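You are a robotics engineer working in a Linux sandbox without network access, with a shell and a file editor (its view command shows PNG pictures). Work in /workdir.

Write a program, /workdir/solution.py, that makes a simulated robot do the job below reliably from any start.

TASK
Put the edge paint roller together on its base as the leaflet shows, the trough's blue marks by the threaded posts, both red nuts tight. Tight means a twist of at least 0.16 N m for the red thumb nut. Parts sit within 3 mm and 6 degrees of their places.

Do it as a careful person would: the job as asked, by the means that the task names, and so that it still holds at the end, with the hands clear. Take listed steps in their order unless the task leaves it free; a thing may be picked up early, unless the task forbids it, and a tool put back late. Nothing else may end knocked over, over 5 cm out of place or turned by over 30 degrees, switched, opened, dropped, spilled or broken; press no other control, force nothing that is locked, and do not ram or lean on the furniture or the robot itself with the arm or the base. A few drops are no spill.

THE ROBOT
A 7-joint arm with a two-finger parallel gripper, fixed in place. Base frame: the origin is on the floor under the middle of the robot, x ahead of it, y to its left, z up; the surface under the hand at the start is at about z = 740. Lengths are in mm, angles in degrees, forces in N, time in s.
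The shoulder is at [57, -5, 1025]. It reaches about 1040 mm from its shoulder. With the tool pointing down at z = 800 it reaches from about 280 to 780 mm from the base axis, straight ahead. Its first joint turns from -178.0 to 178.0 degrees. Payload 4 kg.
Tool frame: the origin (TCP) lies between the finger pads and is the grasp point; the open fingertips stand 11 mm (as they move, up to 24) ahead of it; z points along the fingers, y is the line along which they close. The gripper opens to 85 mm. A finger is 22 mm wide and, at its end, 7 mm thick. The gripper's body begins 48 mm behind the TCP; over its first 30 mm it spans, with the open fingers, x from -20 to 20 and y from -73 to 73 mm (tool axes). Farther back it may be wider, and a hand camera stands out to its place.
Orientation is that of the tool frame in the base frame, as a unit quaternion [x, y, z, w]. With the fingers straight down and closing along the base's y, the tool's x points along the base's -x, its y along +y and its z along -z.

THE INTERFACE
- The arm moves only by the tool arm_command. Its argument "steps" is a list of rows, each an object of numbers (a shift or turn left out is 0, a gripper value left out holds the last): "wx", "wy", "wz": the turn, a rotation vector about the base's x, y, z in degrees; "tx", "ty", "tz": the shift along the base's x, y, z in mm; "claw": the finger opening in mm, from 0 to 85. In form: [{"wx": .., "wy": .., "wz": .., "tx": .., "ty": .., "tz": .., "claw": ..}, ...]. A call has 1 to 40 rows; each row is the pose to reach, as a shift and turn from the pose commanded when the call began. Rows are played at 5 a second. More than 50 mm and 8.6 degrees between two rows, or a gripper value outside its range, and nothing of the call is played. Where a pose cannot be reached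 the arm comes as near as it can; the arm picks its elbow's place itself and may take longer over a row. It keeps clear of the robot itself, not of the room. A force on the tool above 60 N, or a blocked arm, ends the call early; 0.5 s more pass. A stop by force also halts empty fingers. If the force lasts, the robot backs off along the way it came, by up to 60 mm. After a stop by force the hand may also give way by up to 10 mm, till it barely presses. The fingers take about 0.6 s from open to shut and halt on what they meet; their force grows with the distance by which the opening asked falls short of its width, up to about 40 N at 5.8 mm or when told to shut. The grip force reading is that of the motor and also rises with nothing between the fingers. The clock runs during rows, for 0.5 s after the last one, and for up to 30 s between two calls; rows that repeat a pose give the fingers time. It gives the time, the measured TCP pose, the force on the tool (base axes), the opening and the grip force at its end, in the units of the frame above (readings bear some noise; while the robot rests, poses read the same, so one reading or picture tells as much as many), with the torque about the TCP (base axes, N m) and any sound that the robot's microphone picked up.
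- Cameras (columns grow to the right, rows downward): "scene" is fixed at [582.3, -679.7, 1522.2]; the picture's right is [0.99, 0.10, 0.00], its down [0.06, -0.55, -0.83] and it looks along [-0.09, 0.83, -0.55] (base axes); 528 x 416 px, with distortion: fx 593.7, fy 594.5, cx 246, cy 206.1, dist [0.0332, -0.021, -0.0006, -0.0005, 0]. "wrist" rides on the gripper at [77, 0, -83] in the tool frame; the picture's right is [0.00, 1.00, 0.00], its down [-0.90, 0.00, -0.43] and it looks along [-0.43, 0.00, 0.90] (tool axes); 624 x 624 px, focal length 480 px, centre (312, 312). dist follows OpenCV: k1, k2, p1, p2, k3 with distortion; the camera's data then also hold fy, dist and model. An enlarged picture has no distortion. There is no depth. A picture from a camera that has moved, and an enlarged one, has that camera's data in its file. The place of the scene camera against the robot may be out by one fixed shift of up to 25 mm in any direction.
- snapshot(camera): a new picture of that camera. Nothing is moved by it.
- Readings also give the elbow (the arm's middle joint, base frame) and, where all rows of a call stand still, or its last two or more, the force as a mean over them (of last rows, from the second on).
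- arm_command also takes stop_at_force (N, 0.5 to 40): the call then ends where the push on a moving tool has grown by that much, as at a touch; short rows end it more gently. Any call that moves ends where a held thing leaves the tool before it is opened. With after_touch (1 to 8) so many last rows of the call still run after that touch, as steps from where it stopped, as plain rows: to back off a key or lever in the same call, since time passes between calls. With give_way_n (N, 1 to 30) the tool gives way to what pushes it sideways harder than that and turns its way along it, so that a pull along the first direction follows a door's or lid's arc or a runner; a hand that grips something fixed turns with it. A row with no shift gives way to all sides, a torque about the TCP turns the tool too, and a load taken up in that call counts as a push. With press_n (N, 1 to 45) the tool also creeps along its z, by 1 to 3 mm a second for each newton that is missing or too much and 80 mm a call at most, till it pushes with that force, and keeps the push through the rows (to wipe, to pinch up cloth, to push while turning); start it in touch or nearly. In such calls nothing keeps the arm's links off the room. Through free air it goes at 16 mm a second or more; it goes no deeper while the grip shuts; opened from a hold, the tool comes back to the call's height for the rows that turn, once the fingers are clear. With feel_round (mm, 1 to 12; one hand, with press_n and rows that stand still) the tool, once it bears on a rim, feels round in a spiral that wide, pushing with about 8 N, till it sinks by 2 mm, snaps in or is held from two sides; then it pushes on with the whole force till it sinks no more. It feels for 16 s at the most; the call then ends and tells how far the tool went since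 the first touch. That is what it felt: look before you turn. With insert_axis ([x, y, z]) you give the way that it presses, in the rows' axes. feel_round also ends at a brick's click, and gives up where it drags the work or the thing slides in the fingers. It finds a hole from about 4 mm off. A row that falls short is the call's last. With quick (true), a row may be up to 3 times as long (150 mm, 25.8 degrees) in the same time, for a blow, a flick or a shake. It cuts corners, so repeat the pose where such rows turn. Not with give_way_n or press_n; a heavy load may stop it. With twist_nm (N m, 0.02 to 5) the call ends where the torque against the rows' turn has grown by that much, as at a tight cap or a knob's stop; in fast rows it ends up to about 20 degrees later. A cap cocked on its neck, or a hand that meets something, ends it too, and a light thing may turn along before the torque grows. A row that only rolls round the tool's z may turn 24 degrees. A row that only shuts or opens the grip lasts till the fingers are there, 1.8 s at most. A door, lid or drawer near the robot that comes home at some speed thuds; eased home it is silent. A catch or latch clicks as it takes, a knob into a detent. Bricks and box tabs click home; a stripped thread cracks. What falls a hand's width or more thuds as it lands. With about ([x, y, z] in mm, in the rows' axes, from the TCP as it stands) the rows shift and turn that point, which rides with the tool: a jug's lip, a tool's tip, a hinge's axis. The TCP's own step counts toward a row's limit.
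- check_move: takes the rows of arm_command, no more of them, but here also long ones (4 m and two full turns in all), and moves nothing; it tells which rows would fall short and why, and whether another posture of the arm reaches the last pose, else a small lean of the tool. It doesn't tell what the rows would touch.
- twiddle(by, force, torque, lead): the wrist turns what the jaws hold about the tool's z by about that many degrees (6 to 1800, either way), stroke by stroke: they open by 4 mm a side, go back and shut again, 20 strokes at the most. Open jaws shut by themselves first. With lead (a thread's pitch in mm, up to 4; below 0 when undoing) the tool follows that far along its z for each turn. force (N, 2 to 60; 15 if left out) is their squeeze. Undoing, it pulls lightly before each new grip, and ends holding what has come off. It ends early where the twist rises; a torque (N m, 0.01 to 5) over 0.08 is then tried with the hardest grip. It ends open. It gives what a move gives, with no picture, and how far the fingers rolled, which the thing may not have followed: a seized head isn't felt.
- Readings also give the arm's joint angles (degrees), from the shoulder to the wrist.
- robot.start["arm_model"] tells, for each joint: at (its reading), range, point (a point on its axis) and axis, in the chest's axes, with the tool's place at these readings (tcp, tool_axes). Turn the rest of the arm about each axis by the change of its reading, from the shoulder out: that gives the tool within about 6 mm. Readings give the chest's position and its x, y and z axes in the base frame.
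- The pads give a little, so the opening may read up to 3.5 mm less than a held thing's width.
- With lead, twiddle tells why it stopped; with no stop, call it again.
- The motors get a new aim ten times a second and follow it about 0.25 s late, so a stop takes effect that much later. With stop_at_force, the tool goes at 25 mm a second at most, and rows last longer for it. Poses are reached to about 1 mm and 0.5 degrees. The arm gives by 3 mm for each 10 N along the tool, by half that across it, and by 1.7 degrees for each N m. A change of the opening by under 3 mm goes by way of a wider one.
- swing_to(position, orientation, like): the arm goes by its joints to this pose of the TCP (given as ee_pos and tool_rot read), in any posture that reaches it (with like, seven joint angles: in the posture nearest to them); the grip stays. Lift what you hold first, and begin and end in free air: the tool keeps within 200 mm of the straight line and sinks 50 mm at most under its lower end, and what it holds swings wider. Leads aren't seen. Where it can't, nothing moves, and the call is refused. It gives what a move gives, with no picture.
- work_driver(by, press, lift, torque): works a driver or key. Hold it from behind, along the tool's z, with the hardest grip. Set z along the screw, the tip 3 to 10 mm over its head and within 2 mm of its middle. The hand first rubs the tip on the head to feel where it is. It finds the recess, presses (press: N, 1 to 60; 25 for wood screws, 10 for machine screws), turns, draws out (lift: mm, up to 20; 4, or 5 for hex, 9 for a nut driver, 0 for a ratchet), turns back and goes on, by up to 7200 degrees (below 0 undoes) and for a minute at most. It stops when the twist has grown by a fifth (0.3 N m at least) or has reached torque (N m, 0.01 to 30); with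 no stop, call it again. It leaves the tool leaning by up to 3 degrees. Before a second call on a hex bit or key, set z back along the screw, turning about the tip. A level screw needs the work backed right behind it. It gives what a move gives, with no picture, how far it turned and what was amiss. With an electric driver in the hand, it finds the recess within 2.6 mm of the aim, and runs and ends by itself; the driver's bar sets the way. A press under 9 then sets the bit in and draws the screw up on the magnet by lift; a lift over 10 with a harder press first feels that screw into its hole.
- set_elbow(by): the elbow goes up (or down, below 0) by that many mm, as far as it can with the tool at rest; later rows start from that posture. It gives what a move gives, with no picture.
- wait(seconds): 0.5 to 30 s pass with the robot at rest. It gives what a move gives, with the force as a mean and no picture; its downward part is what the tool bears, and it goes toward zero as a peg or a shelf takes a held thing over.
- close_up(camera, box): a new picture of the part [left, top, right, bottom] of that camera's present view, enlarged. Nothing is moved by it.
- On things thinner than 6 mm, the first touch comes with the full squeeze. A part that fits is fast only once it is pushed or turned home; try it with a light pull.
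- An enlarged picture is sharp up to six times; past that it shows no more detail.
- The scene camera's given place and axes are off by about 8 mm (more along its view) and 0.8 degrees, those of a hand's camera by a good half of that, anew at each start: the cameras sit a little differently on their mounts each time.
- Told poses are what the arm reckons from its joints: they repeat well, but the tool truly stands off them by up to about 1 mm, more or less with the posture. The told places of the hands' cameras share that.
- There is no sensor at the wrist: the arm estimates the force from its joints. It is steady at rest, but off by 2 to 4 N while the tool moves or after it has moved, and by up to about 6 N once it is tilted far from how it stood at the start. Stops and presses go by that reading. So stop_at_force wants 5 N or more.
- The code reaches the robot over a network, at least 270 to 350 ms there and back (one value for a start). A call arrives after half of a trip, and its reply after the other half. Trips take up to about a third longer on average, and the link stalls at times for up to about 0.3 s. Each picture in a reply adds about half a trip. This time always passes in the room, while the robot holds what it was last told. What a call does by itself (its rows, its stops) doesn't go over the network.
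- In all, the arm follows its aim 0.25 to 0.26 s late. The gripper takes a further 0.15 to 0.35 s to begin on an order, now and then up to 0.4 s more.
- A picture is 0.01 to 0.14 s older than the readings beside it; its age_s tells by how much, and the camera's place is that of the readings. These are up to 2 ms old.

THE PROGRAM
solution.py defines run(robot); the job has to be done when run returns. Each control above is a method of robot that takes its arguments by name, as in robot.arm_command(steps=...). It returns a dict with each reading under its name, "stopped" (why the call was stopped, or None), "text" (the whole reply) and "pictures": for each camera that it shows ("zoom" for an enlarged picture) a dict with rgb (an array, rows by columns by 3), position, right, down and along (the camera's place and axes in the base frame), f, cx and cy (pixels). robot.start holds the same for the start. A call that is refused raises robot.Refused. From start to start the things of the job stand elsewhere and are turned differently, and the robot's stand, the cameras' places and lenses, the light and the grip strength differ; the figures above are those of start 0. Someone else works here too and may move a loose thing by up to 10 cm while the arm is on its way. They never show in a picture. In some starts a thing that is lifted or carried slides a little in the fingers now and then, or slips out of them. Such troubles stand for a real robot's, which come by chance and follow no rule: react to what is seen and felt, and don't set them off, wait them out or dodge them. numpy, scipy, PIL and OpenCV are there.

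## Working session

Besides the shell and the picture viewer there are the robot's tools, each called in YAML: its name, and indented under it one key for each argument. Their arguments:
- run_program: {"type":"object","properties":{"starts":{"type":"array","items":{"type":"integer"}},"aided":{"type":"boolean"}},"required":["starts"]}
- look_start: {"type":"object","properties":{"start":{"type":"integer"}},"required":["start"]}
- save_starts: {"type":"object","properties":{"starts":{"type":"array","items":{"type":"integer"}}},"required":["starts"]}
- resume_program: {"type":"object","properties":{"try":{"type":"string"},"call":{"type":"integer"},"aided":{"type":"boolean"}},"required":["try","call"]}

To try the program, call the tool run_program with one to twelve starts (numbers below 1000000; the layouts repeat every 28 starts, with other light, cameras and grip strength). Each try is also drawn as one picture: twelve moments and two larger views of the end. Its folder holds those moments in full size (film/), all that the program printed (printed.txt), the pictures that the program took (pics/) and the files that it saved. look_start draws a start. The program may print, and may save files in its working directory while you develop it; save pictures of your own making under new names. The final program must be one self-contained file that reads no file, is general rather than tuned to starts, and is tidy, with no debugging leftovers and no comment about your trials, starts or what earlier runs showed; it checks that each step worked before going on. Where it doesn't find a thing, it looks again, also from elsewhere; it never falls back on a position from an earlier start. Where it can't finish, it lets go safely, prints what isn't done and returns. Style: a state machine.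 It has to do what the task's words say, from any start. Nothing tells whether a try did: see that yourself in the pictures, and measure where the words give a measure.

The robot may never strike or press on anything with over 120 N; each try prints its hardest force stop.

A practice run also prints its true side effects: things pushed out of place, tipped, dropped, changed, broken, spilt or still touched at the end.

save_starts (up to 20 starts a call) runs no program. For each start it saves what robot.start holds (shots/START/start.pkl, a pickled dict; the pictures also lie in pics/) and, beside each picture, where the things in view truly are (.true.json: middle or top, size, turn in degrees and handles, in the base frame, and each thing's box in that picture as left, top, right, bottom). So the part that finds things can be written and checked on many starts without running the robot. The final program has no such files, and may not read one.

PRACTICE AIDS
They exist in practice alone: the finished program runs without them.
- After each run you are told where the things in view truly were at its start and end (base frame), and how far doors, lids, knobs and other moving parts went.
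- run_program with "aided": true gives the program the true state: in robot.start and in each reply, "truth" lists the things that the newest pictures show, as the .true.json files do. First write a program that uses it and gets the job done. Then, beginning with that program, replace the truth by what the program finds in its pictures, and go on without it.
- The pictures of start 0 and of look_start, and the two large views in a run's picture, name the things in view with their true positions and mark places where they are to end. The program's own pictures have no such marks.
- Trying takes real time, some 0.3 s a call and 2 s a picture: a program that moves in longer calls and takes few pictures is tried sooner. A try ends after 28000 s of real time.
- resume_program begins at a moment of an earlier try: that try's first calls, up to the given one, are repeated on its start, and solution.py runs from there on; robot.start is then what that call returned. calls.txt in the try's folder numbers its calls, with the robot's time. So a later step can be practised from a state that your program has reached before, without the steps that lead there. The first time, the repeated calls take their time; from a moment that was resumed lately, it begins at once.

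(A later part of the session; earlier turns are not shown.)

```bash
cd /workdir; cat dev/src/40_find.py dev/src/50_arm.py dev/src/55_plan.py
```

```text
# ------------------------------------------------------------ finding things

TILE = 60.0

# How far a pose may plausibly be off along and about three axes.
ON_TABLE = (2.0, 2.0, 0.4, 0.1, 0.1, 3.0)
STEADY = (1.0, 1.0, 0.4, 0.1, 0.1, 0.5)
IN_SEAT = (1.0, 1.0, 0.2, 0.3, 0.3, 1.5)
IN_HAND = (2.0, 2.0, 0.4, 0.7, 1.0, 4.0)
PIVOTING = (2.0, 2.0, 0.4, 0.7, 5.0, 4.0)
ON_AXLE = (2.0, 2.0, 0.4, 0.7, 1.0, 0.01)
VIEW_SLACK = (0.1, 0.1, 0.1, 0.001, 0.001, 0.001)
ANYHOW = (3.0, 3.0, 3.0, 6.0, 6.0, 6.0)


@functools.lru_cache(maxsize=None)
def template(shape, direction):
    """Places and tangents of some edge samples that show from a direction."""
    eye = shape.centre + 380 * unit(direction)
    index, points, weight = shape.visible(eye)
    some = spread_out(weight, 80)
    return points[some], shape.samples[index[some], 3:6]


def sweep(view, kind, stance, centre, pitch):
    """The best rough pose of a thing that lies in a stance on the tile round a centre, with its score."""
    shape, period = kind.shape, kind.period(stance)
    marks = np.linspace(-TILE / 2, TILE / 2, int(TILE / pitch) + 1)
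    steps = np.array(list(itertools.product(marks, marks, [0.0])))
    stance = kind.resting(stance, 0)
    middle = centre + carry(stance, shape.centre)
    steps = steps[view.edge_distance(middle + steps) < max(0.5 * shape.radius, 24) * view.scale(middle)]
    best = (0.0, None)
    if len(steps) == 0 or not view.coloured(middle + 1.4 * steps, kind.colour).any():
        return best
    for yaw in np.linspace(0, period, int(np.radians(period) * shape.radius / (1.5 * pitch)) + 1, endpoint=False):
        pose = shift(*centre) @ turn(yaw * Z) @ stance
        filled = view.coloured(steps[:, None] + carry(pose, shape.inside[:10]), kind.colour).mean(axis=1)
        likely = filled >= 0.5
        if likely.any():
            direction = np.round(7 * unit(view.camera[:3, 3] - middle) @ pose[:3, :3])
            points, tangents = template(shape, tuple(direction))
            scores = view.agreement(carry(pose, points), tangents @ pose[:3, :3].T, steps[likely], pitch)
            scores *= np.minimum(1, filled[likely] + 0.3)
            if scores.max() > best[0]:
                best = (float(scores.max()), shift(*steps[likely][scores.argmax()]) @ pose)
    return best


def best_views(views, points, count, least=0.7):
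    """The views that show most of the points, the nearest first."""
    rated = [(view.sees(points).mean(), view) for view in views]
    rated = [(seen - np.linalg.norm(view.camera[:3, 3] - points.mean(axis=0)) / view.focal, view)
             for seen, view in rated if seen >= least]
    return [view for _, view in sorted(rated, key=lambda pair: -pair[0])[:count]]


def likeness(view, kind, pose, others=()):
    """How much a view looks like a thing at a pose, by edges and colours (0 to 1)."""
    points = carry(pose, kind.shape.inside)
    points = points[view.sees(points, others)]
    if len(points) < 3:
        return 0.0
    shifted, _ = refine([view], kind.shape, pose, VIEW_SLACK, others, reaches=(int(2 + min(4, view.scale(points[0]))), 3))
    pose = shifted if apart(pose, shifted)[0] < 1.3 else pose
    score = support(view, kind.shape, pose, others) * min(1.0, view.coloured(points, kind.colour).mean() + 0.5)
    if kind.blue_marks:
        marks = carry(pose, kind.blue_marks)
        marks = marks[view.sees(marks, [*others, (kind.shape, pose, -0.1)])]
        score *= min(1.0, 0.6 + 2 * view.coloured(marks, BLUE).mean()) if len(marks) else 1.0
    return score


def evidence(views, kind, pose, others):
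    """The amount of edge that speaks for a pose, less that which speaks against it.

    A bare outline may fit several poses; this prefers the one that also explains the details.
    """
    return sum(view.edges_of(kind.shape, pose, others)[2].sum() * (likeness(view, kind, pose, others) - 0.35)
               for view in views)


def settle(views, kind, pose, freedom, others):
    """Fits a rough pose to the views that show it best. Gives its likeness, the pose and the number of views."""
    some = best_views(views, carry(pose, kind.shape.hull), 3)
    if not some:
        return 0.0, pose, 0
    reach = int(3 + some[0].scale(pose[:3, 3]) * (1 + kind.shape.radius / 30))
    pose, _ = refine(some, kind.shape, pose, freedom, others, reaches=(reach, max(5, reach * 2 // 3), 5, 4, 3, 3))
    return float(np.mean([likeness(view, kind, pose, others) for view in some])), pose, len(some)


def at_best_depth(views, first, shape, pose):
    """Moves a pose along the first view's line of sight to where all views agree with it best."""
    steps = np.arange(-15, 18, 1.5)[:, None] * unit(first.camera[:3, 3] - carry(pose, shape.centre))
    views = best_views(views, carry(pose, shape.hull), 3) or [first]
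    scores = np.mean([slide(view, shape, pose, steps, 1.5) for view in views], axis=0)
    return scores.max(), shift(*steps[scores.argmax()]) @ pose, first


def candidates(views, kind, tiles, stances, known, hints):
    """Places clear of the known things where the views may show a thing, as settle gives them, the best first."""
    def ranked(guesses):
        return sorted((guess for guess in guesses if guess[0] > 0.2), key=lambda guess: -guess[0])

    def fitted(poses):
        fits = (settle(views, kind, pose, ANYHOW if leaning else ON_TABLE, blockers(Thing(kind, pose), known)) for pose in poses)
        return ranked(fit for fit in fits if gap_between(kind.shape, fit[1], known) > -2)

    leaning = stances is kind.attitudes
    looks = 1 if len(tiles) > 10 else 2
    around = circle(TILE / 2 + 0.7 * kind.shape.radius, 12)
    pitch = max(2.2, kind.shape.radius / 12) if leaning else max(1.5, kind.shape.radius / 22)
    rough = ranked((*sweep(view, kind, stance, centre, pitch), view) for centre in tiles
                   for view in best_views(views, centre + np.vstack([around, around / 2]), looks, 0.5) for stance in stances)
    if leaning:
        rough = ranked(at_best_depth(views, view, kind.shape, pose) for _, pose, view in rough[:300])
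    clear = (pose for _, pose, _ in rough if gap_between(kind.shape, pose, known) > -3.5 - 2 * leaning)
    found = fitted([*hints, *itertools.islice(clear, min(40, 12 + 6 * len(stances)))])
    flipped = [nudged(pose, np.r_[0, 0, 0, 180 * axis], kind.shape.centre) for _, pose, _ in found[:4]
               for axis in pose[:3, :3].T if leaning or abs(axis[2]) > 0.99]
    found = ranked(found + fitted(flipped))
    for size in (3, 1.5) if leaning else ():
        found = ranked(found + fitted(pose @ shift(*size * step) for _, pose, _ in found[:2] for step in (X, Y, Z, -X, -Y, -Z)))
    return found


# ----------------------------------------------------------------- the arm

class Trouble(Exception):
    """A step did not work out. Its gravity is the number of setbacks that it counts as."""

    def __init__(self, message, gravity=1):
        super().__init__(message)
        self.gravity = gravity


class Arm:
    """Moves the tool and keeps track of what it was told and what it reads."""

    ROW_KEYS = ("tx", "ty", "tz", "wx", "wy", "wz")
    ROLL_LIMIT = 173.0
    MIN_SPARE = 4.0

    def __init__(self, robot):
        self.robot = robot
        start = robot.start
        points = np.array(start["arm_model"]["point"])
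        self.chest = frame(*start["chest axes"], start["chest position"])
        self.shoulder = carry(self.chest, np.r_[points[0, :2], points[1, 2]])
        self.upper_arm = np.linalg.norm(points[3] - points[1])
        self.forearm = np.linalg.norm(points[5] - points[3])
        self.hand_length = np.linalg.norm(start["arm_model"]["tcp"] - points[5])
        self.aim, self.readings = np.eye(4), 0
        self.read(start, aim_lost=True)

    def call(self, control, **arguments):
        try:
            return getattr(self.robot, control)(**arguments)
        except self.robot.Refused as refusal:
            raise Trouble(f"{control} was refused ({refusal})") from None

    def read(self, reply, aim_lost=False):
        """Takes in a reply. The commanded pose is known only as a mean of the readings."""
        self.reply = reply
        self.pose = shift(*reply["ee_pos"])
        self.pose[:3, :3] = Rotation.from_quat(reply["tool_rot"]).as_matrix()
        self.opening = reply["gripper_width"]
        self.force = np.array(reply["contact_force"], float)
        self.joints = np.array(reply["joint angles"], float)
        self.stopped = reply["stopped"]
        distance, angle = apart(self.aim, self.pose)
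        if not (aim_lost or self.stopped) and (distance > (6 if self.readings > 1 else 15) or angle > 5):
            self.stopped = "the pose was not reached"
        if aim_lost or self.stopped:
            self.aim, self.readings = self.pose, 0
        elif np.linalg.norm(self.force) < 6:
            self.readings += 1
            self.aim = nudged(self.aim, offset(self.aim, self.pose) / min(self.readings, 6))

    def posture(self, pose):
        """Spare reach, wrist bend and wrist roll at a pose, with the elbow up.

        A roll past the wrist's limit is made up for by the elbow, which has to stay bent for that.
        """
        toward = pose[:3, 3] - self.hand_length * pose[:3, 2] - self.shoulder
        length = np.linalg.norm(toward)
        along = toward / length
        cosine = (length ** 2 + self.forearm ** 2 - self.upper_arm ** 2) / (2 * length * self.forearm)
        drop = np.arccos(np.clip(cosine, -1, 1))
        forearm = np.cos(drop) * along - np.sin(drop) * unit(Z - along[2] * along)
        roll = wrap(90 + heading(np.cross(forearm, pose[:3, 2]) @ pose[:3, :3]))
        bend = np.degrees(np.arccos(np.clip(forearm @ pose[:3, 2], -1, 1)))
        reach = (self.upper_arm + self.forearm) * np.cos(1.5 * np.radians(max(0.0, abs(roll) - self.ROLL_LIMIT)))
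        return reach - length, bend, roll

    def outward(self, point):
        """The level vector from the shoulder to a point."""
        return (point - self.shoulder) * (1, 1, 0)

    def reaches(self, pose):
        """Whether the arm reaches a pose, and its wrist can bend enough to come down to it."""
        spare, bend, _ = self.posture(pose)
        return self.MIN_SPARE <= spare < 440 and 18 < bend < 113 and self.posture(shift(z=130) @ pose)[1] < 115

    def eased(self, pose, spare, axis=None):
        """The pose, leaned toward the shoulder as little as it takes to leave some reach to spare."""
        natural = unit(np.cross(pose[:3, 3] - self.shoulder, Z))
        axis = natural if axis is None else axis * np.sign(axis @ natural)
        for angle in np.arange(0, 50, 0.5):
            leaned = nudged(pose, np.r_[0, 0, 0, angle * axis])
            if self.posture(leaned)[0] >= spare:
                break
        return leaned

    @staticmethod
    def straightened(pose):
        """The pose with the fingers nearer to straight down, if they lean far."""
        lean = 180 - tilt(pose)
        return nudged(pose, np.r_[0, 0, 0, (lean - 15) * (lean > 27) * unit(np.cross(Z, pose[:3, 2]))])

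    def contorted(self):
        """Whether the wrist has flipped or the elbow is far from up."""
        return self.joints[5] < 8 or max(abs(self.joints[[2, 4]])) > 110

    def play(self, path, claw=None, **options):
        """Passes through the poses of a path, one a row. False if the arm was stopped."""
        path = [self.aim] + [self.eased(pose, 0.0) for pose in path]
        poses = [pose for start, end in zip(path, path[1:]) for pose in self.line(start, end, 48)]
        while poses:
            count = 1
            while count < min(40, len(poses)) and apart(self.aim, poses[count])[1] < 170:
                count += 1
            rows = [dict(zip(self.ROW_KEYS, map(float, offset(self.aim, p)))) for p in poses[:count]]
            if claw is not None:
                rows[0]["claw"] = float(np.clip(claw, 0, OPEN))
            reply = self.call("arm_command", steps=rows, **options)
            self.aim, poses = poses[count - 1], poses[count:]
            self.read(reply, aim_lost="press_n" in options or "give_way_n" in options)
            if self.stopped:
                return False
        return True

    @staticmethod
    def line(start, end, pace):
        """Poses from start to end, at most pace mm apart."""
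        step = offset(start, end)
        count = int(max(np.linalg.norm(step[:3]) / pace, np.linalg.norm(step[3:]) / 8.3)) + 1
        return [nudged(start, step * (k + 1) / count) for k in range(count)]

    @staticmethod
    def ramp(count):
        """Shares of a way, row by row, with a gentle start and end."""
        speed = np.minimum(1, 5 * np.minimum(np.arange(count) + 0.5, count - np.arange(count) - 0.5) / count)
        return np.cumsum(speed) / speed.sum()

    def move(self, pose, pace=25.0, claw=None, **options):
        return self.play(self.line(self.aim, pose, pace), claw, **options)

    def set_claw(self, opening):
        self.play([self.aim], opening)

    def relax(self):
        """Takes the strain off the tool after it has pressed on something."""
        for _ in range(4):
            if np.linalg.norm(self.force) > 4:
                self.play([shift(*0.45 * self.force) @ self.aim])
                self.aim, self.readings = self.pose, 0

    def travel(self, goal, level, claw=None):
        """Rises to the level, turns the wrist the way it can, goes over and comes down.

        Where the camera swings outward on the way, the hand draws in by as much.
        """
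        over_start, over_goal = (shift(z=max(0.0, level - p[2, 3])) @ p for p in (self.aim, goal))
        first, last = self.straightened(over_start), self.straightened(over_goal)
        roll = self.joints[6] + wrap(self.posture(first)[2] - self.joints[6])
        needed = self.posture(last)[2] - roll + wrap(heading(self.outward(last[:3, 3])) - heading(self.outward(first[:3, 3])))
        *_, sine, cosine = Rotation.from_matrix(last[:3, :3] @ first[:3, :3].T).as_quat()
        spin = needed + wrap(2 * heading((cosine, sine)) - needed)
        step = offset(first, nudged(last, np.r_[0, 0, 0, -spin * Z]))
        moving, spinning = (int(1.3 * rows) + 2 for rows in (
            np.linalg.norm(step[:3]) / 36, (abs(spin) + np.linalg.norm(step[3:])) / 8.2))
        count = max(moving, spinning)
        path = self.line(self.aim, over_start, 20) + [first]
        for way, share in zip(np.r_[np.zeros(count - moving), self.ramp(moving)], self.ramp(count)):
            pose = nudged(nudged(first, step * np.repeat((way, share), 3)), np.r_[0, 0, 0, spin * share * Z])
            away = self.outward(pose[:3, 3])
            swing = self.overhang(pose) - (1 - share) * self.overhang(first) - share * self.overhang(last)
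            path.append(shift(*-unit(away) * max(0.0, min(swing, np.linalg.norm(away) + swing - 640))) @ pose)
        if not self.play(path + [over_goal] + self.line(over_goal, goal, 15) + [goal], claw):
            raise Trouble(f"the arm was stopped on its way ({self.stopped})")

    def overhang(self, pose):
        """How far the hand camera stands out beyond the TCP, away from the shoulder."""
        return CAMERA_REACH * max(0.0, pose[:3, 0] @ unit(self.outward(pose[:3, 3])))

    def unwind(self, goal):
        """Goes to a pose in free air by the joints, into the posture with the elbow up."""
        _, bend, roll = self.posture(goal)
        like = [heading(goal[:3, 3] - self.shoulder), 30, 0, 80, 0, bend, np.clip(roll, -170, 170)]
        reply = self.call("swing_to", position=goal[:3, 3].tolist(), like=[float(q) for q in like],
                          orientation=Rotation.from_matrix(goal[:3, :3]).as_quat().tolist())
        self.aim = goal
        self.read(reply)


class Eye:
    """The hand camera. Its true place on the hand differs from the told one by a correction."""

    def __init__(self, robot, arm):
        self.robot, self.arm = robot, arm
        self.lens = robot.start["pictures"]["wrist"]
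        self.told = inverse(arm.pose) @ camera_pose(self.lens)
        self.mount = self.told.copy()
        self.count = 1
        self.white = None

    def pose_for(self, point, yaw, pitch, distance, above=8.0):
        """The tool pose that shows a point at a distance, so many degrees above the picture's middle."""
        tool = tool_pose((0, 0, 0), yaw, pitch)
        return shift(*(point - carry(tool @ self.mount @ turn(above * X), distance * Z))) @ tool

    def look(self, points=None):
        """Takes a picture, enlarged to the points if there are any."""
        if points is None:
            picture = self.robot.snapshot(camera="wrist")["pictures"]["wrist"]
        else:
            whole = Camera(self.lens, self.arm.pose @ self.mount)
            pixels = np.clip(whole.project(points), 0, whole.size)
            half = min(max(np.ptp(pixels, axis=0).max() / 2 + 24, 100), whole.size.min() / 2)
            middle = np.clip((pixels.min(axis=0) + pixels.max(axis=0)) / 2, half, whole.size - half)
            box = [int(v) for v in (*(middle - half), *(middle + half))]
            picture = self.robot.close_up(camera="wrist", box=box)["pictures"]["zoom"]
        told = camera_pose(picture)
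        self.count += 1
        self.told = nudged(self.told, offset(self.told, inverse(self.arm.pose) @ told) / self.count)
        tool = told @ inverse(self.told)
        return View(picture, tool @ self.mount, [(fingers_shape(round(self.arm.opening)), tool, 0.5)], tool, self.white)

    def find_pads(self, view):
        """Corrects the mount by where the open fingers show."""
        pads = pads_shape(self.arm.opening)
        own = View(view.picture, self.mount)
        sideways, ahead = np.arange(-15, 15.1, 0.75), np.arange(-32, 32.1, 1.0)
        steps = np.array(list(itertools.product(sideways, sideways, ahead))) @ self.mount[:3, :3].T
        scores = slide(own, pads, UPRIGHT, steps, 0.7)
        fits = [refine([own], pads, shift(*steps[k]), (3, 3, 3, 0.01, 0.01, 0.01)) for k in np.argsort(-scores)[:5]]
        pose, share = max(fits, key=lambda fit: fit[1])
        if share < 0.4:
            raise Trouble("the fingers were not recognised in the hand camera")
        self.mount = inverse(pose) @ self.mount

    def calibrate(self, wide, views, shape, pose):
        """Fits the mount, and the pose of an upright thing, to wide views of the fingers and views of the thing."""
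        pads = pads_shape(self.arm.opening)
        own = [View(v.picture, self.mount) for v in wide]
        mount, tools = self.mount, [camera_pose(v.picture) @ inverse(self.told) for v in views]
        spread = np.r_[[5] * 3, [0.7] * 3, [10] * 4, [0.3] * 3 * len(views)]

        def apply(values):
            self.mount = nudged(mount, values[:6])
            for view in own:
                view.camera = self.mount
            for view, tool, error in zip(views, tools, values[10:].reshape(-1, 3)):
                view.camera = shift(*error) @ tool @ self.mount
            return nudged(pose, np.r_[values[6:9], values[9] * Z])

        def errors(values, seen, held):
            placed = apply(values)
            found = [np.sqrt(m.weight * m.clear) * m.errors(p) for ms, p in ((seen, placed), (held, UPRIGHT)) for m in ms]
            return np.concatenate(found + [0.5 * values / spread] * 8)

        values = np.zeros(len(spread))
        apply(values)
        guesses = [track(v, shape, pose, 8, (3, 3, 3, 0.5, 0.5, 1))[0] for v in views]
        for reach in (4, 4, 3, 3):
            seen = [m for m in (match_edges(v, shape, g, reach) for v, g in zip(views, guesses)) if m]
            held = [m for m in (match_edges(v, pads, UPRIGHT, reach) for v in own) if m]
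            values = least_squares(errors, values, loss="cauchy", x_scale=spread, args=(seen, held), max_nfev=25).x
            guesses = [apply(values)] * len(views)
        share = np.median([support(v, shape, guesses[0]) for v in views])
        if share < 0.5:
            raise Trouble("the views of the base do not agree")
        return guesses[0]


# ------------------------------------------------------------ choosing grips

@dataclass
class Plan:
    """How a part is taken, and the pose in which it is to be left."""
    grip: Grip = None
    opening: float = OPEN
    goal: np.ndarray = None
    cost: float = np.inf


class Planner:
    """Weighs the grips on a part by room for the hand and by the arm's posture."""

    RELEASE = 6.0
    AWKWARD = 30.0

    def __init__(self, arm, bench):
        self.arm, self.bench = arm, bench
        self.failures = []  # tool poses at which taking a part went wrong

    def taking_pose(self, thing, grip):
        """The tool pose for a grip. At the end of its reach the hand leans a little sideways."""
        tool = thing.pose @ grip.pose
        if self.arm.posture(tool)[0] >= self.arm.MIN_SPARE + 2:
            return tool
        lean = offset(tool, self.arm.eased(tool, self.arm.MIN_SPARE + 2, tool[:3, 0]))
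        return nudged(tool, lean, (fingertip(grip.width) - 5) * Z)

    def taking_cost(self, thing, grip):
        tool = self.taking_pose(thing, grip)
        skew = apart(tool, thing.pose @ grip.pose)[1]
        failed = sum(max(apart(tool, failure)) < 20 for failure in self.failures)
        return grip.cost + 1.5 * skew + 4 * failed ** 2 + self.posture_cost(tool) if skew <= 10 and failed < 3 else np.inf

    def posture_cost(self, tool):
        if tool[2, 2] > -0.45 or not self.arm.reaches(tool):
            return np.inf
        spare, _, roll = self.arm.posture(tool)
        lean = 180 - tilt(tool)
        backward = max(0.0, -tool[:3, 2] @ unit(self.arm.outward(tool[:3, 3])))
        return (lean / 8 + (lean / 32) ** 3 + 12 * abs(tool[2, 1]) + max(0.0, 25 - spare) / 6
                + max(0.0, abs(roll) - 165) / 20 + self.arm.overhang(tool) / 25 + 12 * backward)

    def room_cost(self, tool, width, opening, things):
        """The cost of the hand standing at a pose, while its fingers go between an opening and a width."""
        fingers = fingers_shape(round(opening))
        floor = carry(tool, fingers_shape(round(width)).hull)[:, 2].min() - self.bench.table
        body = min(carry(tool, WRIST.hull)[:, 2].min() - self.bench.table, gap_between(WRIST, tool, things))
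        if floor < 0.9 or body < 4:
            return np.inf
        gap = min(gap_between(fingers, tool, things), gap_between(fingers_shape(round(width)), tool, things))
        return np.inf if gap < 0.4 else 3 / gap + 25 / body + 15 * self.bench.ground.clutter(carry(tool, WRIST.probes))

    def others(self, thing):
        return [t for t in self.bench.things if t is not thing]

    def placing_cost(self, thing, grip, goal):
        tool = goal @ grip.pose
        cost = 2 * self.posture_cost(tool)
        return cost if cost == np.inf else cost + self.room_cost(tool, grip.width, grip.width + self.RELEASE, self.others(thing))

    def from_above(self, pose, grips):
        """Those grips on a thing at a pose in which the hand points down and stays above the table."""
        return [grip for grip in grips if pose[2] @ grip.pose[:, 2] < -0.45
                and (grip.corners @ pose[2, :3]).min() + pose[2, 3] > self.bench.table + 0.9]

    def open_grips(self, thing):
        """All grips, however poor, for which the fingers have room where a thing lies."""
        return [grip for grip in self.from_above(thing.pose, thing.kind.all_grips + pinches(thing))
                if self.taking_cost(thing, grip) < np.inf
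                and self.room_cost(self.taking_pose(thing, grip), grip.width, grip.width + 3, self.others(thing)) < np.inf]

    def best(self, thing, goals, grips):
        """The best plan to take a thing to one of the goal poses. It has no grip if there is no way."""
        @functools.lru_cache(maxsize=None)
        def room_to_take(grip):
            tool = self.taking_pose(thing, grip)
            return min((penalty + self.room_cost(tool, grip.width, grip.width + spare, self.others(thing)), grip.width + spare)
                       for spare, penalty in ((16, 0.0), (10, 0.5), (6, 2.0), (3, 6.0)))

        def rough_cost(grip, goal):
            tool = goal @ grip.pose
            return taking[grip] + 2 * self.posture_cost(tool) + abs(self.arm.posture(tool)[2] - rolls[grip]) / 150

        taking = {grip: self.taking_cost(thing, grip) for grip in self.from_above(thing.pose, grips)}
        rolls = {grip: self.arm.posture(thing.pose @ grip.pose)[2] for grip, cost in taking.items() if cost < np.inf}
        options = [(rough_cost(grip, goal), grip, goal) for goal in goals for grip in self.from_above(goal, rolls)]
        best = Plan()
        for cost, grip, goal in sorted(options, key=lambda option: option[0]):
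            if cost + 1.5 >= best.cost:
                break
            room, opening = room_to_take(grip)
            if cost + room + 0.7 < best.cost:
                cost += room + self.room_cost(goal @ grip.pose, grip.width, grip.width + self.RELEASE, self.others(thing))
                if cost < best.cost:
                    best = Plan(grip, opening, goal, cost)
        return best

    def table_goals(self, kind, spot, stance, tip):
        """Poses on a spot of the table. A part on its side is laid so that the hand can right it by leaning sideways."""
        away = unit(self.arm.outward(spot))
        poses = [turn(yaw * Z) @ pose for pose in kind.tipped(stance, tip) for yaw in np.arange(0, kind.period(pose), 30)]
        return [kind.resting(shift(*spot) @ pose, self.bench.table) @ same
                for pose in poses if abs(pose[:3, 2] @ away) < 0.3 for same in kind.symmetries]

    def best_aside(self, part):
        """A plan that leaves a part on a free spot, turned anew and as near to upright as can be."""
        grips = self.open_grips(part)
        for stance, spot in itertools.product(part.kind.stances, self.bench.free_spots(part)):
            plans = []
            for tip in (0, 15, 30, 45):
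                goals = [goal for goal in self.table_goals(part.kind, spot, stance, tip)
                         if stance is part.kind.stances[0] or apart(part.pose, goal)[1] > 60]
                plans.append(self.best(part, goals, grips))
                plans[-1].cost += (tip / 10) ** 2
            if any(plan.grip for plan in plans):
                return min(plans, key=lambda plan: plan.cost)
        return Plan()
```

```bash
cd /workdir; cat dev/src/60_bench.py
```

```text
# ---------------------------------------------------------------- the bench

class Ground:
    """A map of where the table was seen bare, and where things that are no part of the job stand."""

    PITCH, HALF = 6.0, 80

    def __init__(self, centre):
        self.corner = centre - self.PITCH * self.HALF * (X + Y)
        self.size = (2 * self.HALF + 1,) * 2
        self.points = self.corner + self.PITCH * np.indices((*self.size, 1)).reshape(3, -1).T
        self.bare, self.explained = np.zeros((2, len(self.points)), bool)
        self.cluttered = np.zeros(self.size)

    def smoothed(self, cells):
        return cv2.medianBlur(cells.reshape(self.size).astype(np.uint8), 3)

    def distance_to(self, things):
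        probes = np.vstack([carry(thing.pose, thing.kind.shape.probes) for thing in things])
        return KDTree(probes[:, :2]).query(self.points[:, :2])[0]

    def note(self, views, things):
        for view in views:
            plain = view.sees(self.points) & (view.edge_distance(self.points) > 4)
            self.bare |= plain & view.coloured(self.points, BARE)
            self.explained |= self.bare | plain & view.coloured(self.points, BLACK)
        for thing in things:
            self.explained |= thing.kind.shape.depth(carry(inverse(thing.pose), self.points)) < 25
        self.cluttered = self.smoothed(~self.explained)

    def clutter(self, points):
        """The share of the points that lie over unknown things."""
        cells = np.clip((points - self.corner)[:, :2] / self.PITCH + 0.5, 0, 2 * self.HALF).astype(int)
        return self.cluttered[tuple(cells.T)].mean()

    def room(self, things):
        """For each point, the radius of bare table round it."""
        bare = cv2.distanceTransform(self.smoothed(self.bare), cv2.DIST_L2, 5).ravel()
        return np.minimum(self.PITCH * bare, self.distance_to(things))


class Bench:
    """What is known of the things on the table, and how to look for them."""

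    ROUGH_TABLE = 740.0
    LOOKOUT = 410.0

    # Places to look from, as steps outward and to the left.
    CLOSE = ((-40, 0), (-10, -140), (-150, 20), (-10, 140))
    NEARBY = ((10, -90), (-120, 0), (10, 90))
    ALL_ROUND = ((40, -200), (40, 0), (40, 200), (-120, 200), (-120, 0), (-120, -200))
    FAR_ROUND = ((-40, -340), (130, -300), (130, -100), (130, 100), (130, 300), (-40, 360),
                 (-200, 300), (-40, 110), (-200, 100), (-200, -100), (-40, -110), (-200, -300))

    def __init__(self, robot, arm, eye):
        self.robot, self.arm, self.eye = robot, arm, eye
        self.table = self.ROUGH_TABLE
        self.base = None
        self.things = []
        self.fitted = {}
        self.ground = None

    def loose(self, *kinds):
        return [t for t in self.things if t.kind in kinds and t not in self.fitted.values()]

    def neighbours(self, part):
        return [t for t in self.loose(*PARTS) if t is not part
                and np.linalg.norm(t.middle - part.middle) < t.kind.shape.radius + part.kind.shape.radius + 25]

    def missing(self, kind):
        return max(1, sum(seat.kind is kind for seat in SEATS)) - sum(t.kind is kind for t in self.things)

    def forget(self, thing):
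        self.things = [t for t in self.things if t is not thing]
        self.fitted = {seat: t for seat, t in self.fitted.items() if t is not thing}

    # Looking

    def lookout_pose(self, point):
        """The tool pose that looks down on a point from above all that stands on the table."""
        away = self.arm.outward(point)
        distance = np.clip(np.linalg.norm(away), 330, 780)
        point = np.r_[self.arm.shoulder[:2], self.table] + distance * unit(away)
        return self.eye.pose_for(point, heading(away) + 180, np.interp(distance, (330, 430), (17, 25)), self.LOOKOUT, 0)

    def overlook(self, centre, pattern, points=None):
        """Views from a pattern of places round a centre, enlarged to the points if there are any."""
        outward = turn(heading(self.arm.outward(centre)) * Z)
        views = []
        for step in pattern:
            self.arm.travel(self.lookout_pose(centre + carry(outward, (*step, 0))), self.table + 150)
            views.append(self.eye.look(points))
        return views

    def tiles(self, middles, kind, stances):
        """Tiles to search, on the table and on what a part can lie on. For a leaning part, rough heights will do."""
        flat = middles * (1, 1, 0) + self.table * Z
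        tiles, shelves = ([flat + 6 * Z], {BASE: (32,)}) if stances is kind.attitudes else ([flat], SHELVES)
        for thing in self.things if kind in PARTS else ():
            local, shape = carry(inverse(thing.pose), flat), thing.kind.shape
            over = np.all(np.abs(local[:, :2]) < shape.hull.max(axis=0)[:2] + TILE / 2, axis=1)
            tiles += [flat[over] + (thing.pose[2, 3] + z - self.table) * Z for z in shelves.get(thing.kind, ())]
        return np.vstack(tiles)

    def candidates(self, kind, views, middles, stances, known):
        """Where the views may show a thing: on the tiles round the middles, or in a seat that it fell into."""
        seats = [self.base.pose @ seat.pose @ shift(z=z) for seat in SEATS if seat.kind is kind
                 for z in ((0, THREAD_START) if kind is NUT else (0,))]
        return candidates(views, kind, self.tiles(middles, kind, stances), stances, known, seats)

    def make_out(self, kind, views, middle, known):
        """The pose of a thing that lies near a point in enlarged views, or None."""
        most, likely, found = 0.0, 0.0, None
        for stances in (kind.stances, kind.attitudes) if kind in PARTS else (kind.stances[:1],):
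            for score, pose, _ in self.candidates(kind, views, middle[None], stances, known):
                weight = evidence(views, kind, pose, blockers(Thing(kind, pose), known)) if score > 0.6 else 0.0
                if weight > most and carry(pose, kind.shape.hull)[:, 2].min() > self.table - 1.5:
                    most, likely, found = weight, score, pose
            if likely > 0.82:
                break
            most *= 1.25  # a leaning pose has more freedom, and has to fit better for that
        return found

    def find(self, kind, views, middles, stances, known, trusting=True):
        """Yields the things of a kind that the views show. A doubtful find gets a closer look."""
        known, tried = list(known), []
        for score, pose, count in self.candidates(kind, views, middles, stances, known):
            middle = carry(pose, kind.shape.centre)
            if score < 0.5 or len(tried) >= 2 + self.missing(kind):
                return
            if gap_between(kind.shape, pose, known) < -2 or any(np.linalg.norm(middle - old) < 30 for old in tried):
                continue
            if score < 0.78 or count < 2 or not trusting:
                tried.append(middle)
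                close = self.overlook(middle, self.CLOSE, middle + circle(kind.shape.radius + 40, 8))
                pose = self.make_out(kind, close, middle, known)
            if pose is not None:
                known.append(Thing(kind, pose))
                yield known[-1]

    def green_patches(self):
        """Where the first pictures show something like the base, the likeliest first."""
        patches = []
        for picture in self.robot.start["pictures"].values():
            view = View(picture, camera_pose(picture))
            green = cv2.morphologyEx(view.mask(GREEN), cv2.MORPH_OPEN, np.ones((3, 3), np.uint8))
            for outline in cv2.findContours(green, cv2.RETR_EXTERNAL, cv2.CHAIN_APPROX_NONE)[0]:
                points = view.on_level(outline[:, 0], self.table + DECK)
                area, middle = cv2.contourArea(points[:, :2].astype(np.float32)), points.mean(axis=0)
                if area > 3000 and 250 < np.linalg.norm(self.arm.outward(middle)) < 780:
                    patches.append((abs(np.log(area / 21000)), middle))
        return [middle for _, middle in sorted(patches, key=lambda patch: patch[0])[:4]]

    def find_base(self):
        ahead = 600 * unit(self.arm.outward(np.array(self.robot.start["ee_pos"])))
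        places = self.green_patches() + [carry(turn(angle * Z), ahead) for angle in (0, 25, -25, 50)]
        self.arm.unwind(self.lookout_pose(places[0]))
        self.arm.set_claw(OPEN)
        self.eye.find_pads(self.eye.look())
        for place in places:
            views = self.overlook(place, self.NEARBY)
            self.base = next(self.find(BASE, views, place + lattice(220, TILE), BASE.stances[:1], []), None)
            if self.base:
                self.things = [self.base]
                ring = carry(self.base.pose, circle(115, 200))
                self.eye.white = np.median(np.vstack([v.rgb[v.cells(ring[v.sees(ring)])] for v in views]), axis=0)
                return
        raise Trouble("the base was not found")

    def calibrate(self):
        """Looks at the base from several sides to fit the camera's mount and the table's height."""
        outward = heading(self.arm.outward(self.base.middle))
        wide, close = [self.eye.look()], []
        for yaw, pitch, distance in ((-150, 25, 300), (-100, 10, 250), (-40, -10, 270), (-260, 10, 250), (-320, -10, 270)):
            self.arm.travel(self.eye.pose_for(self.base.middle, outward + yaw, pitch, distance), self.table + 150)
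            close.append(self.eye.look(self.base.hull))
        wide.append(self.eye.look())
        self.base.pose = self.eye.calibrate(wide, close, BASE.shape, self.base.pose)
        self.table = self.base.pose[2, 3]
        self.ground = Ground(self.base.pose[:3, 3])

    def review(self, centre, pattern, trusting=False):
        """Looks round a centre, forgets what is no longer there, and looks for what is missing."""
        views = self.overlook(centre, pattern)
        for thing in self.loose(BASE, BOARD, *PARTS):
            score, pose, count = settle(views, thing.kind, thing.pose, ON_TABLE, blockers(thing, self.things))
            if count and thing is self.base:
                if score < 0.6:
                    middles = thing.middle + lattice(150, TILE)
                    pose = next(self.find(BASE, views, middles, BASE.stances[:1], []), thing).pose
                self.move_base(pose)
            elif count and score < 0.55:
                self.forget(thing)
            elif count > 1:
                thing.pose = pose
        radius = np.linalg.norm(pattern, axis=1).max() + (60 if pattern is self.NEARBY else 220)
        wanted = [(BOARD, BOARD.stances[:1], radius + 90)] + [(kind, kind.stances[:1], radius) for kind in PARTS]
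        wanted += [(kind, kind.stances[1:], radius) for kind in PARTS] + [(kind, kind.attitudes, 125) for kind in PARTS]
        for kind, stances, reach in wanted:
            known = [self.base] if kind is BOARD else self.things
            finds = self.find(kind, views, centre + lattice(reach, TILE), stances, known, trusting)
            self.things += itertools.islice(finds, self.missing(kind))
        self.ground.note(views, self.things)

    def free_spots(self, part):
        """Bare places on the table with room for a part, the handiest first."""
        points = self.ground.points
        room = self.ground.room([t for t in self.things if t is not part]) - part.kind.shape.radius
        worth = np.where(room > 0, np.minimum(room, 50), -np.inf) - 0.05 * np.linalg.norm(points - self.base.middle, axis=1)
        worth -= 0.15 * np.abs(np.linalg.norm(self.arm.outward(points), axis=1) - 500)
        spots = []
        while len(spots) < 3 and worth.max() > -np.inf:
            spots.append(points[worth.argmax()])
            worth[np.linalg.norm(points - spots[-1], axis=1) < 50] = -np.inf
        return spots

    # The assembly

    def move_base(self, pose):
        change = pose @ inverse(self.base.pose)
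        self.base.pose = pose
        for thing in self.fitted.values():
            thing.pose = change @ thing.pose

    def follow_base(self, view):
        """Fits the base, with all that is on it, to a view."""
        self.move_base(shift(*self.base.pose[:2, 3], self.table) @ turn(heading(self.base.pose[:3, 0]) * Z))
        pose, share = track(view, BASE.shape, self.base.pose, 4, STEADY, blockers(self.base, self.things))
        if share < 0.48:
            raise Trouble("the base is not where it was")
        self.move_base(pose)

    def seat_pose(self, seat, view=None):
        """Where a seat is. Parts that guide it have some play; a view tells how they stand."""
        pose = self.base.pose @ seat.pose
        if not seat.hosts:
            return pose
        hosts = [self.fitted[host] for host in seat.hosts]
        for host in hosts if view else ():
            found, share = track(view, host.kind.shape, host.pose, 2, IN_SEAT, blockers(host, self.things))
            if share > 0.5:
                host.pose = found
        planned = np.vstack([carry(self.base.pose @ host.pose, host.kind.shape.hull) for host in seat.hosts])
        actual = np.vstack([carry(thing.kind.nearest(thing.pose, pose), thing.kind.shape.hull) for thing in hosts])
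        before, after = (points[:, 0] + 1j * points[:, 1] for points in (planned, actual))
        spin = np.angle(np.vdot(before - before.mean(), after - after.mean()), deg=True)
        return shift(*actual.mean(axis=0)[:2]) @ turn(spin * Z) @ shift(*-planned.mean(axis=0)[:2]) @ pose

    def misfit(self, seat, thing):
        """How far a thing is from a seat: distance, and angle without any spin of a round part."""
        wanted = self.base.pose @ seat.pose
        distance, angle = apart(wanted, thing.kind.nearest(thing.pose, wanted), thing.kind.shape.centre)
        if thing.kind in SPIN_AXES:
            axis = SPIN_AXES[thing.kind]
            angle = np.degrees(np.arccos(min(1.0, abs((wanted[:3, :3] @ axis) @ (thing.pose[:3, :3] @ axis)))))
        return distance, angle

    def on_base(self, thing):
        return np.all(np.abs(carry(inverse(self.base.pose), thing.middle)[:2]) < BASE.shape.hull.max(axis=0)[:2] + 10)

    def covered(self, seat):
        """Whether a seat is hidden by parts that would not fit if it were amiss."""
        above = {CHEEK: (ROLLER,), BEARING: (KEEPER,)}.get(seat.kind, ())
        return any(other.kind in above for other in self.fitted)

    def in_seat(self, seat, thing):
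        distance, angle = self.misfit(seat, thing)
        return distance < 2.8 and angle < 5.5

    def shows(self, views, thing):
        """Whether the views show a thing about where it is thought to be. Its pose is fitted to them."""
        shape, others = thing.kind.shape, blockers(thing, self.things)
        pose, share = refine(views, shape, thing.pose, IN_SEAT, others)
        if share < 0.75:
            start, _ = track(views[0], shape, thing.pose, 4, IN_SEAT, others, swing=15 * (thing.kind is NUT))
            for freedom in (IN_SEAT, ANYHOW):
                fit = refine(views, shape, start, freedom, others)
                pose, share = fit if fit[1] > share + 0.1 else (pose, share)
        thing.pose = pose
        return share > 0.5
```

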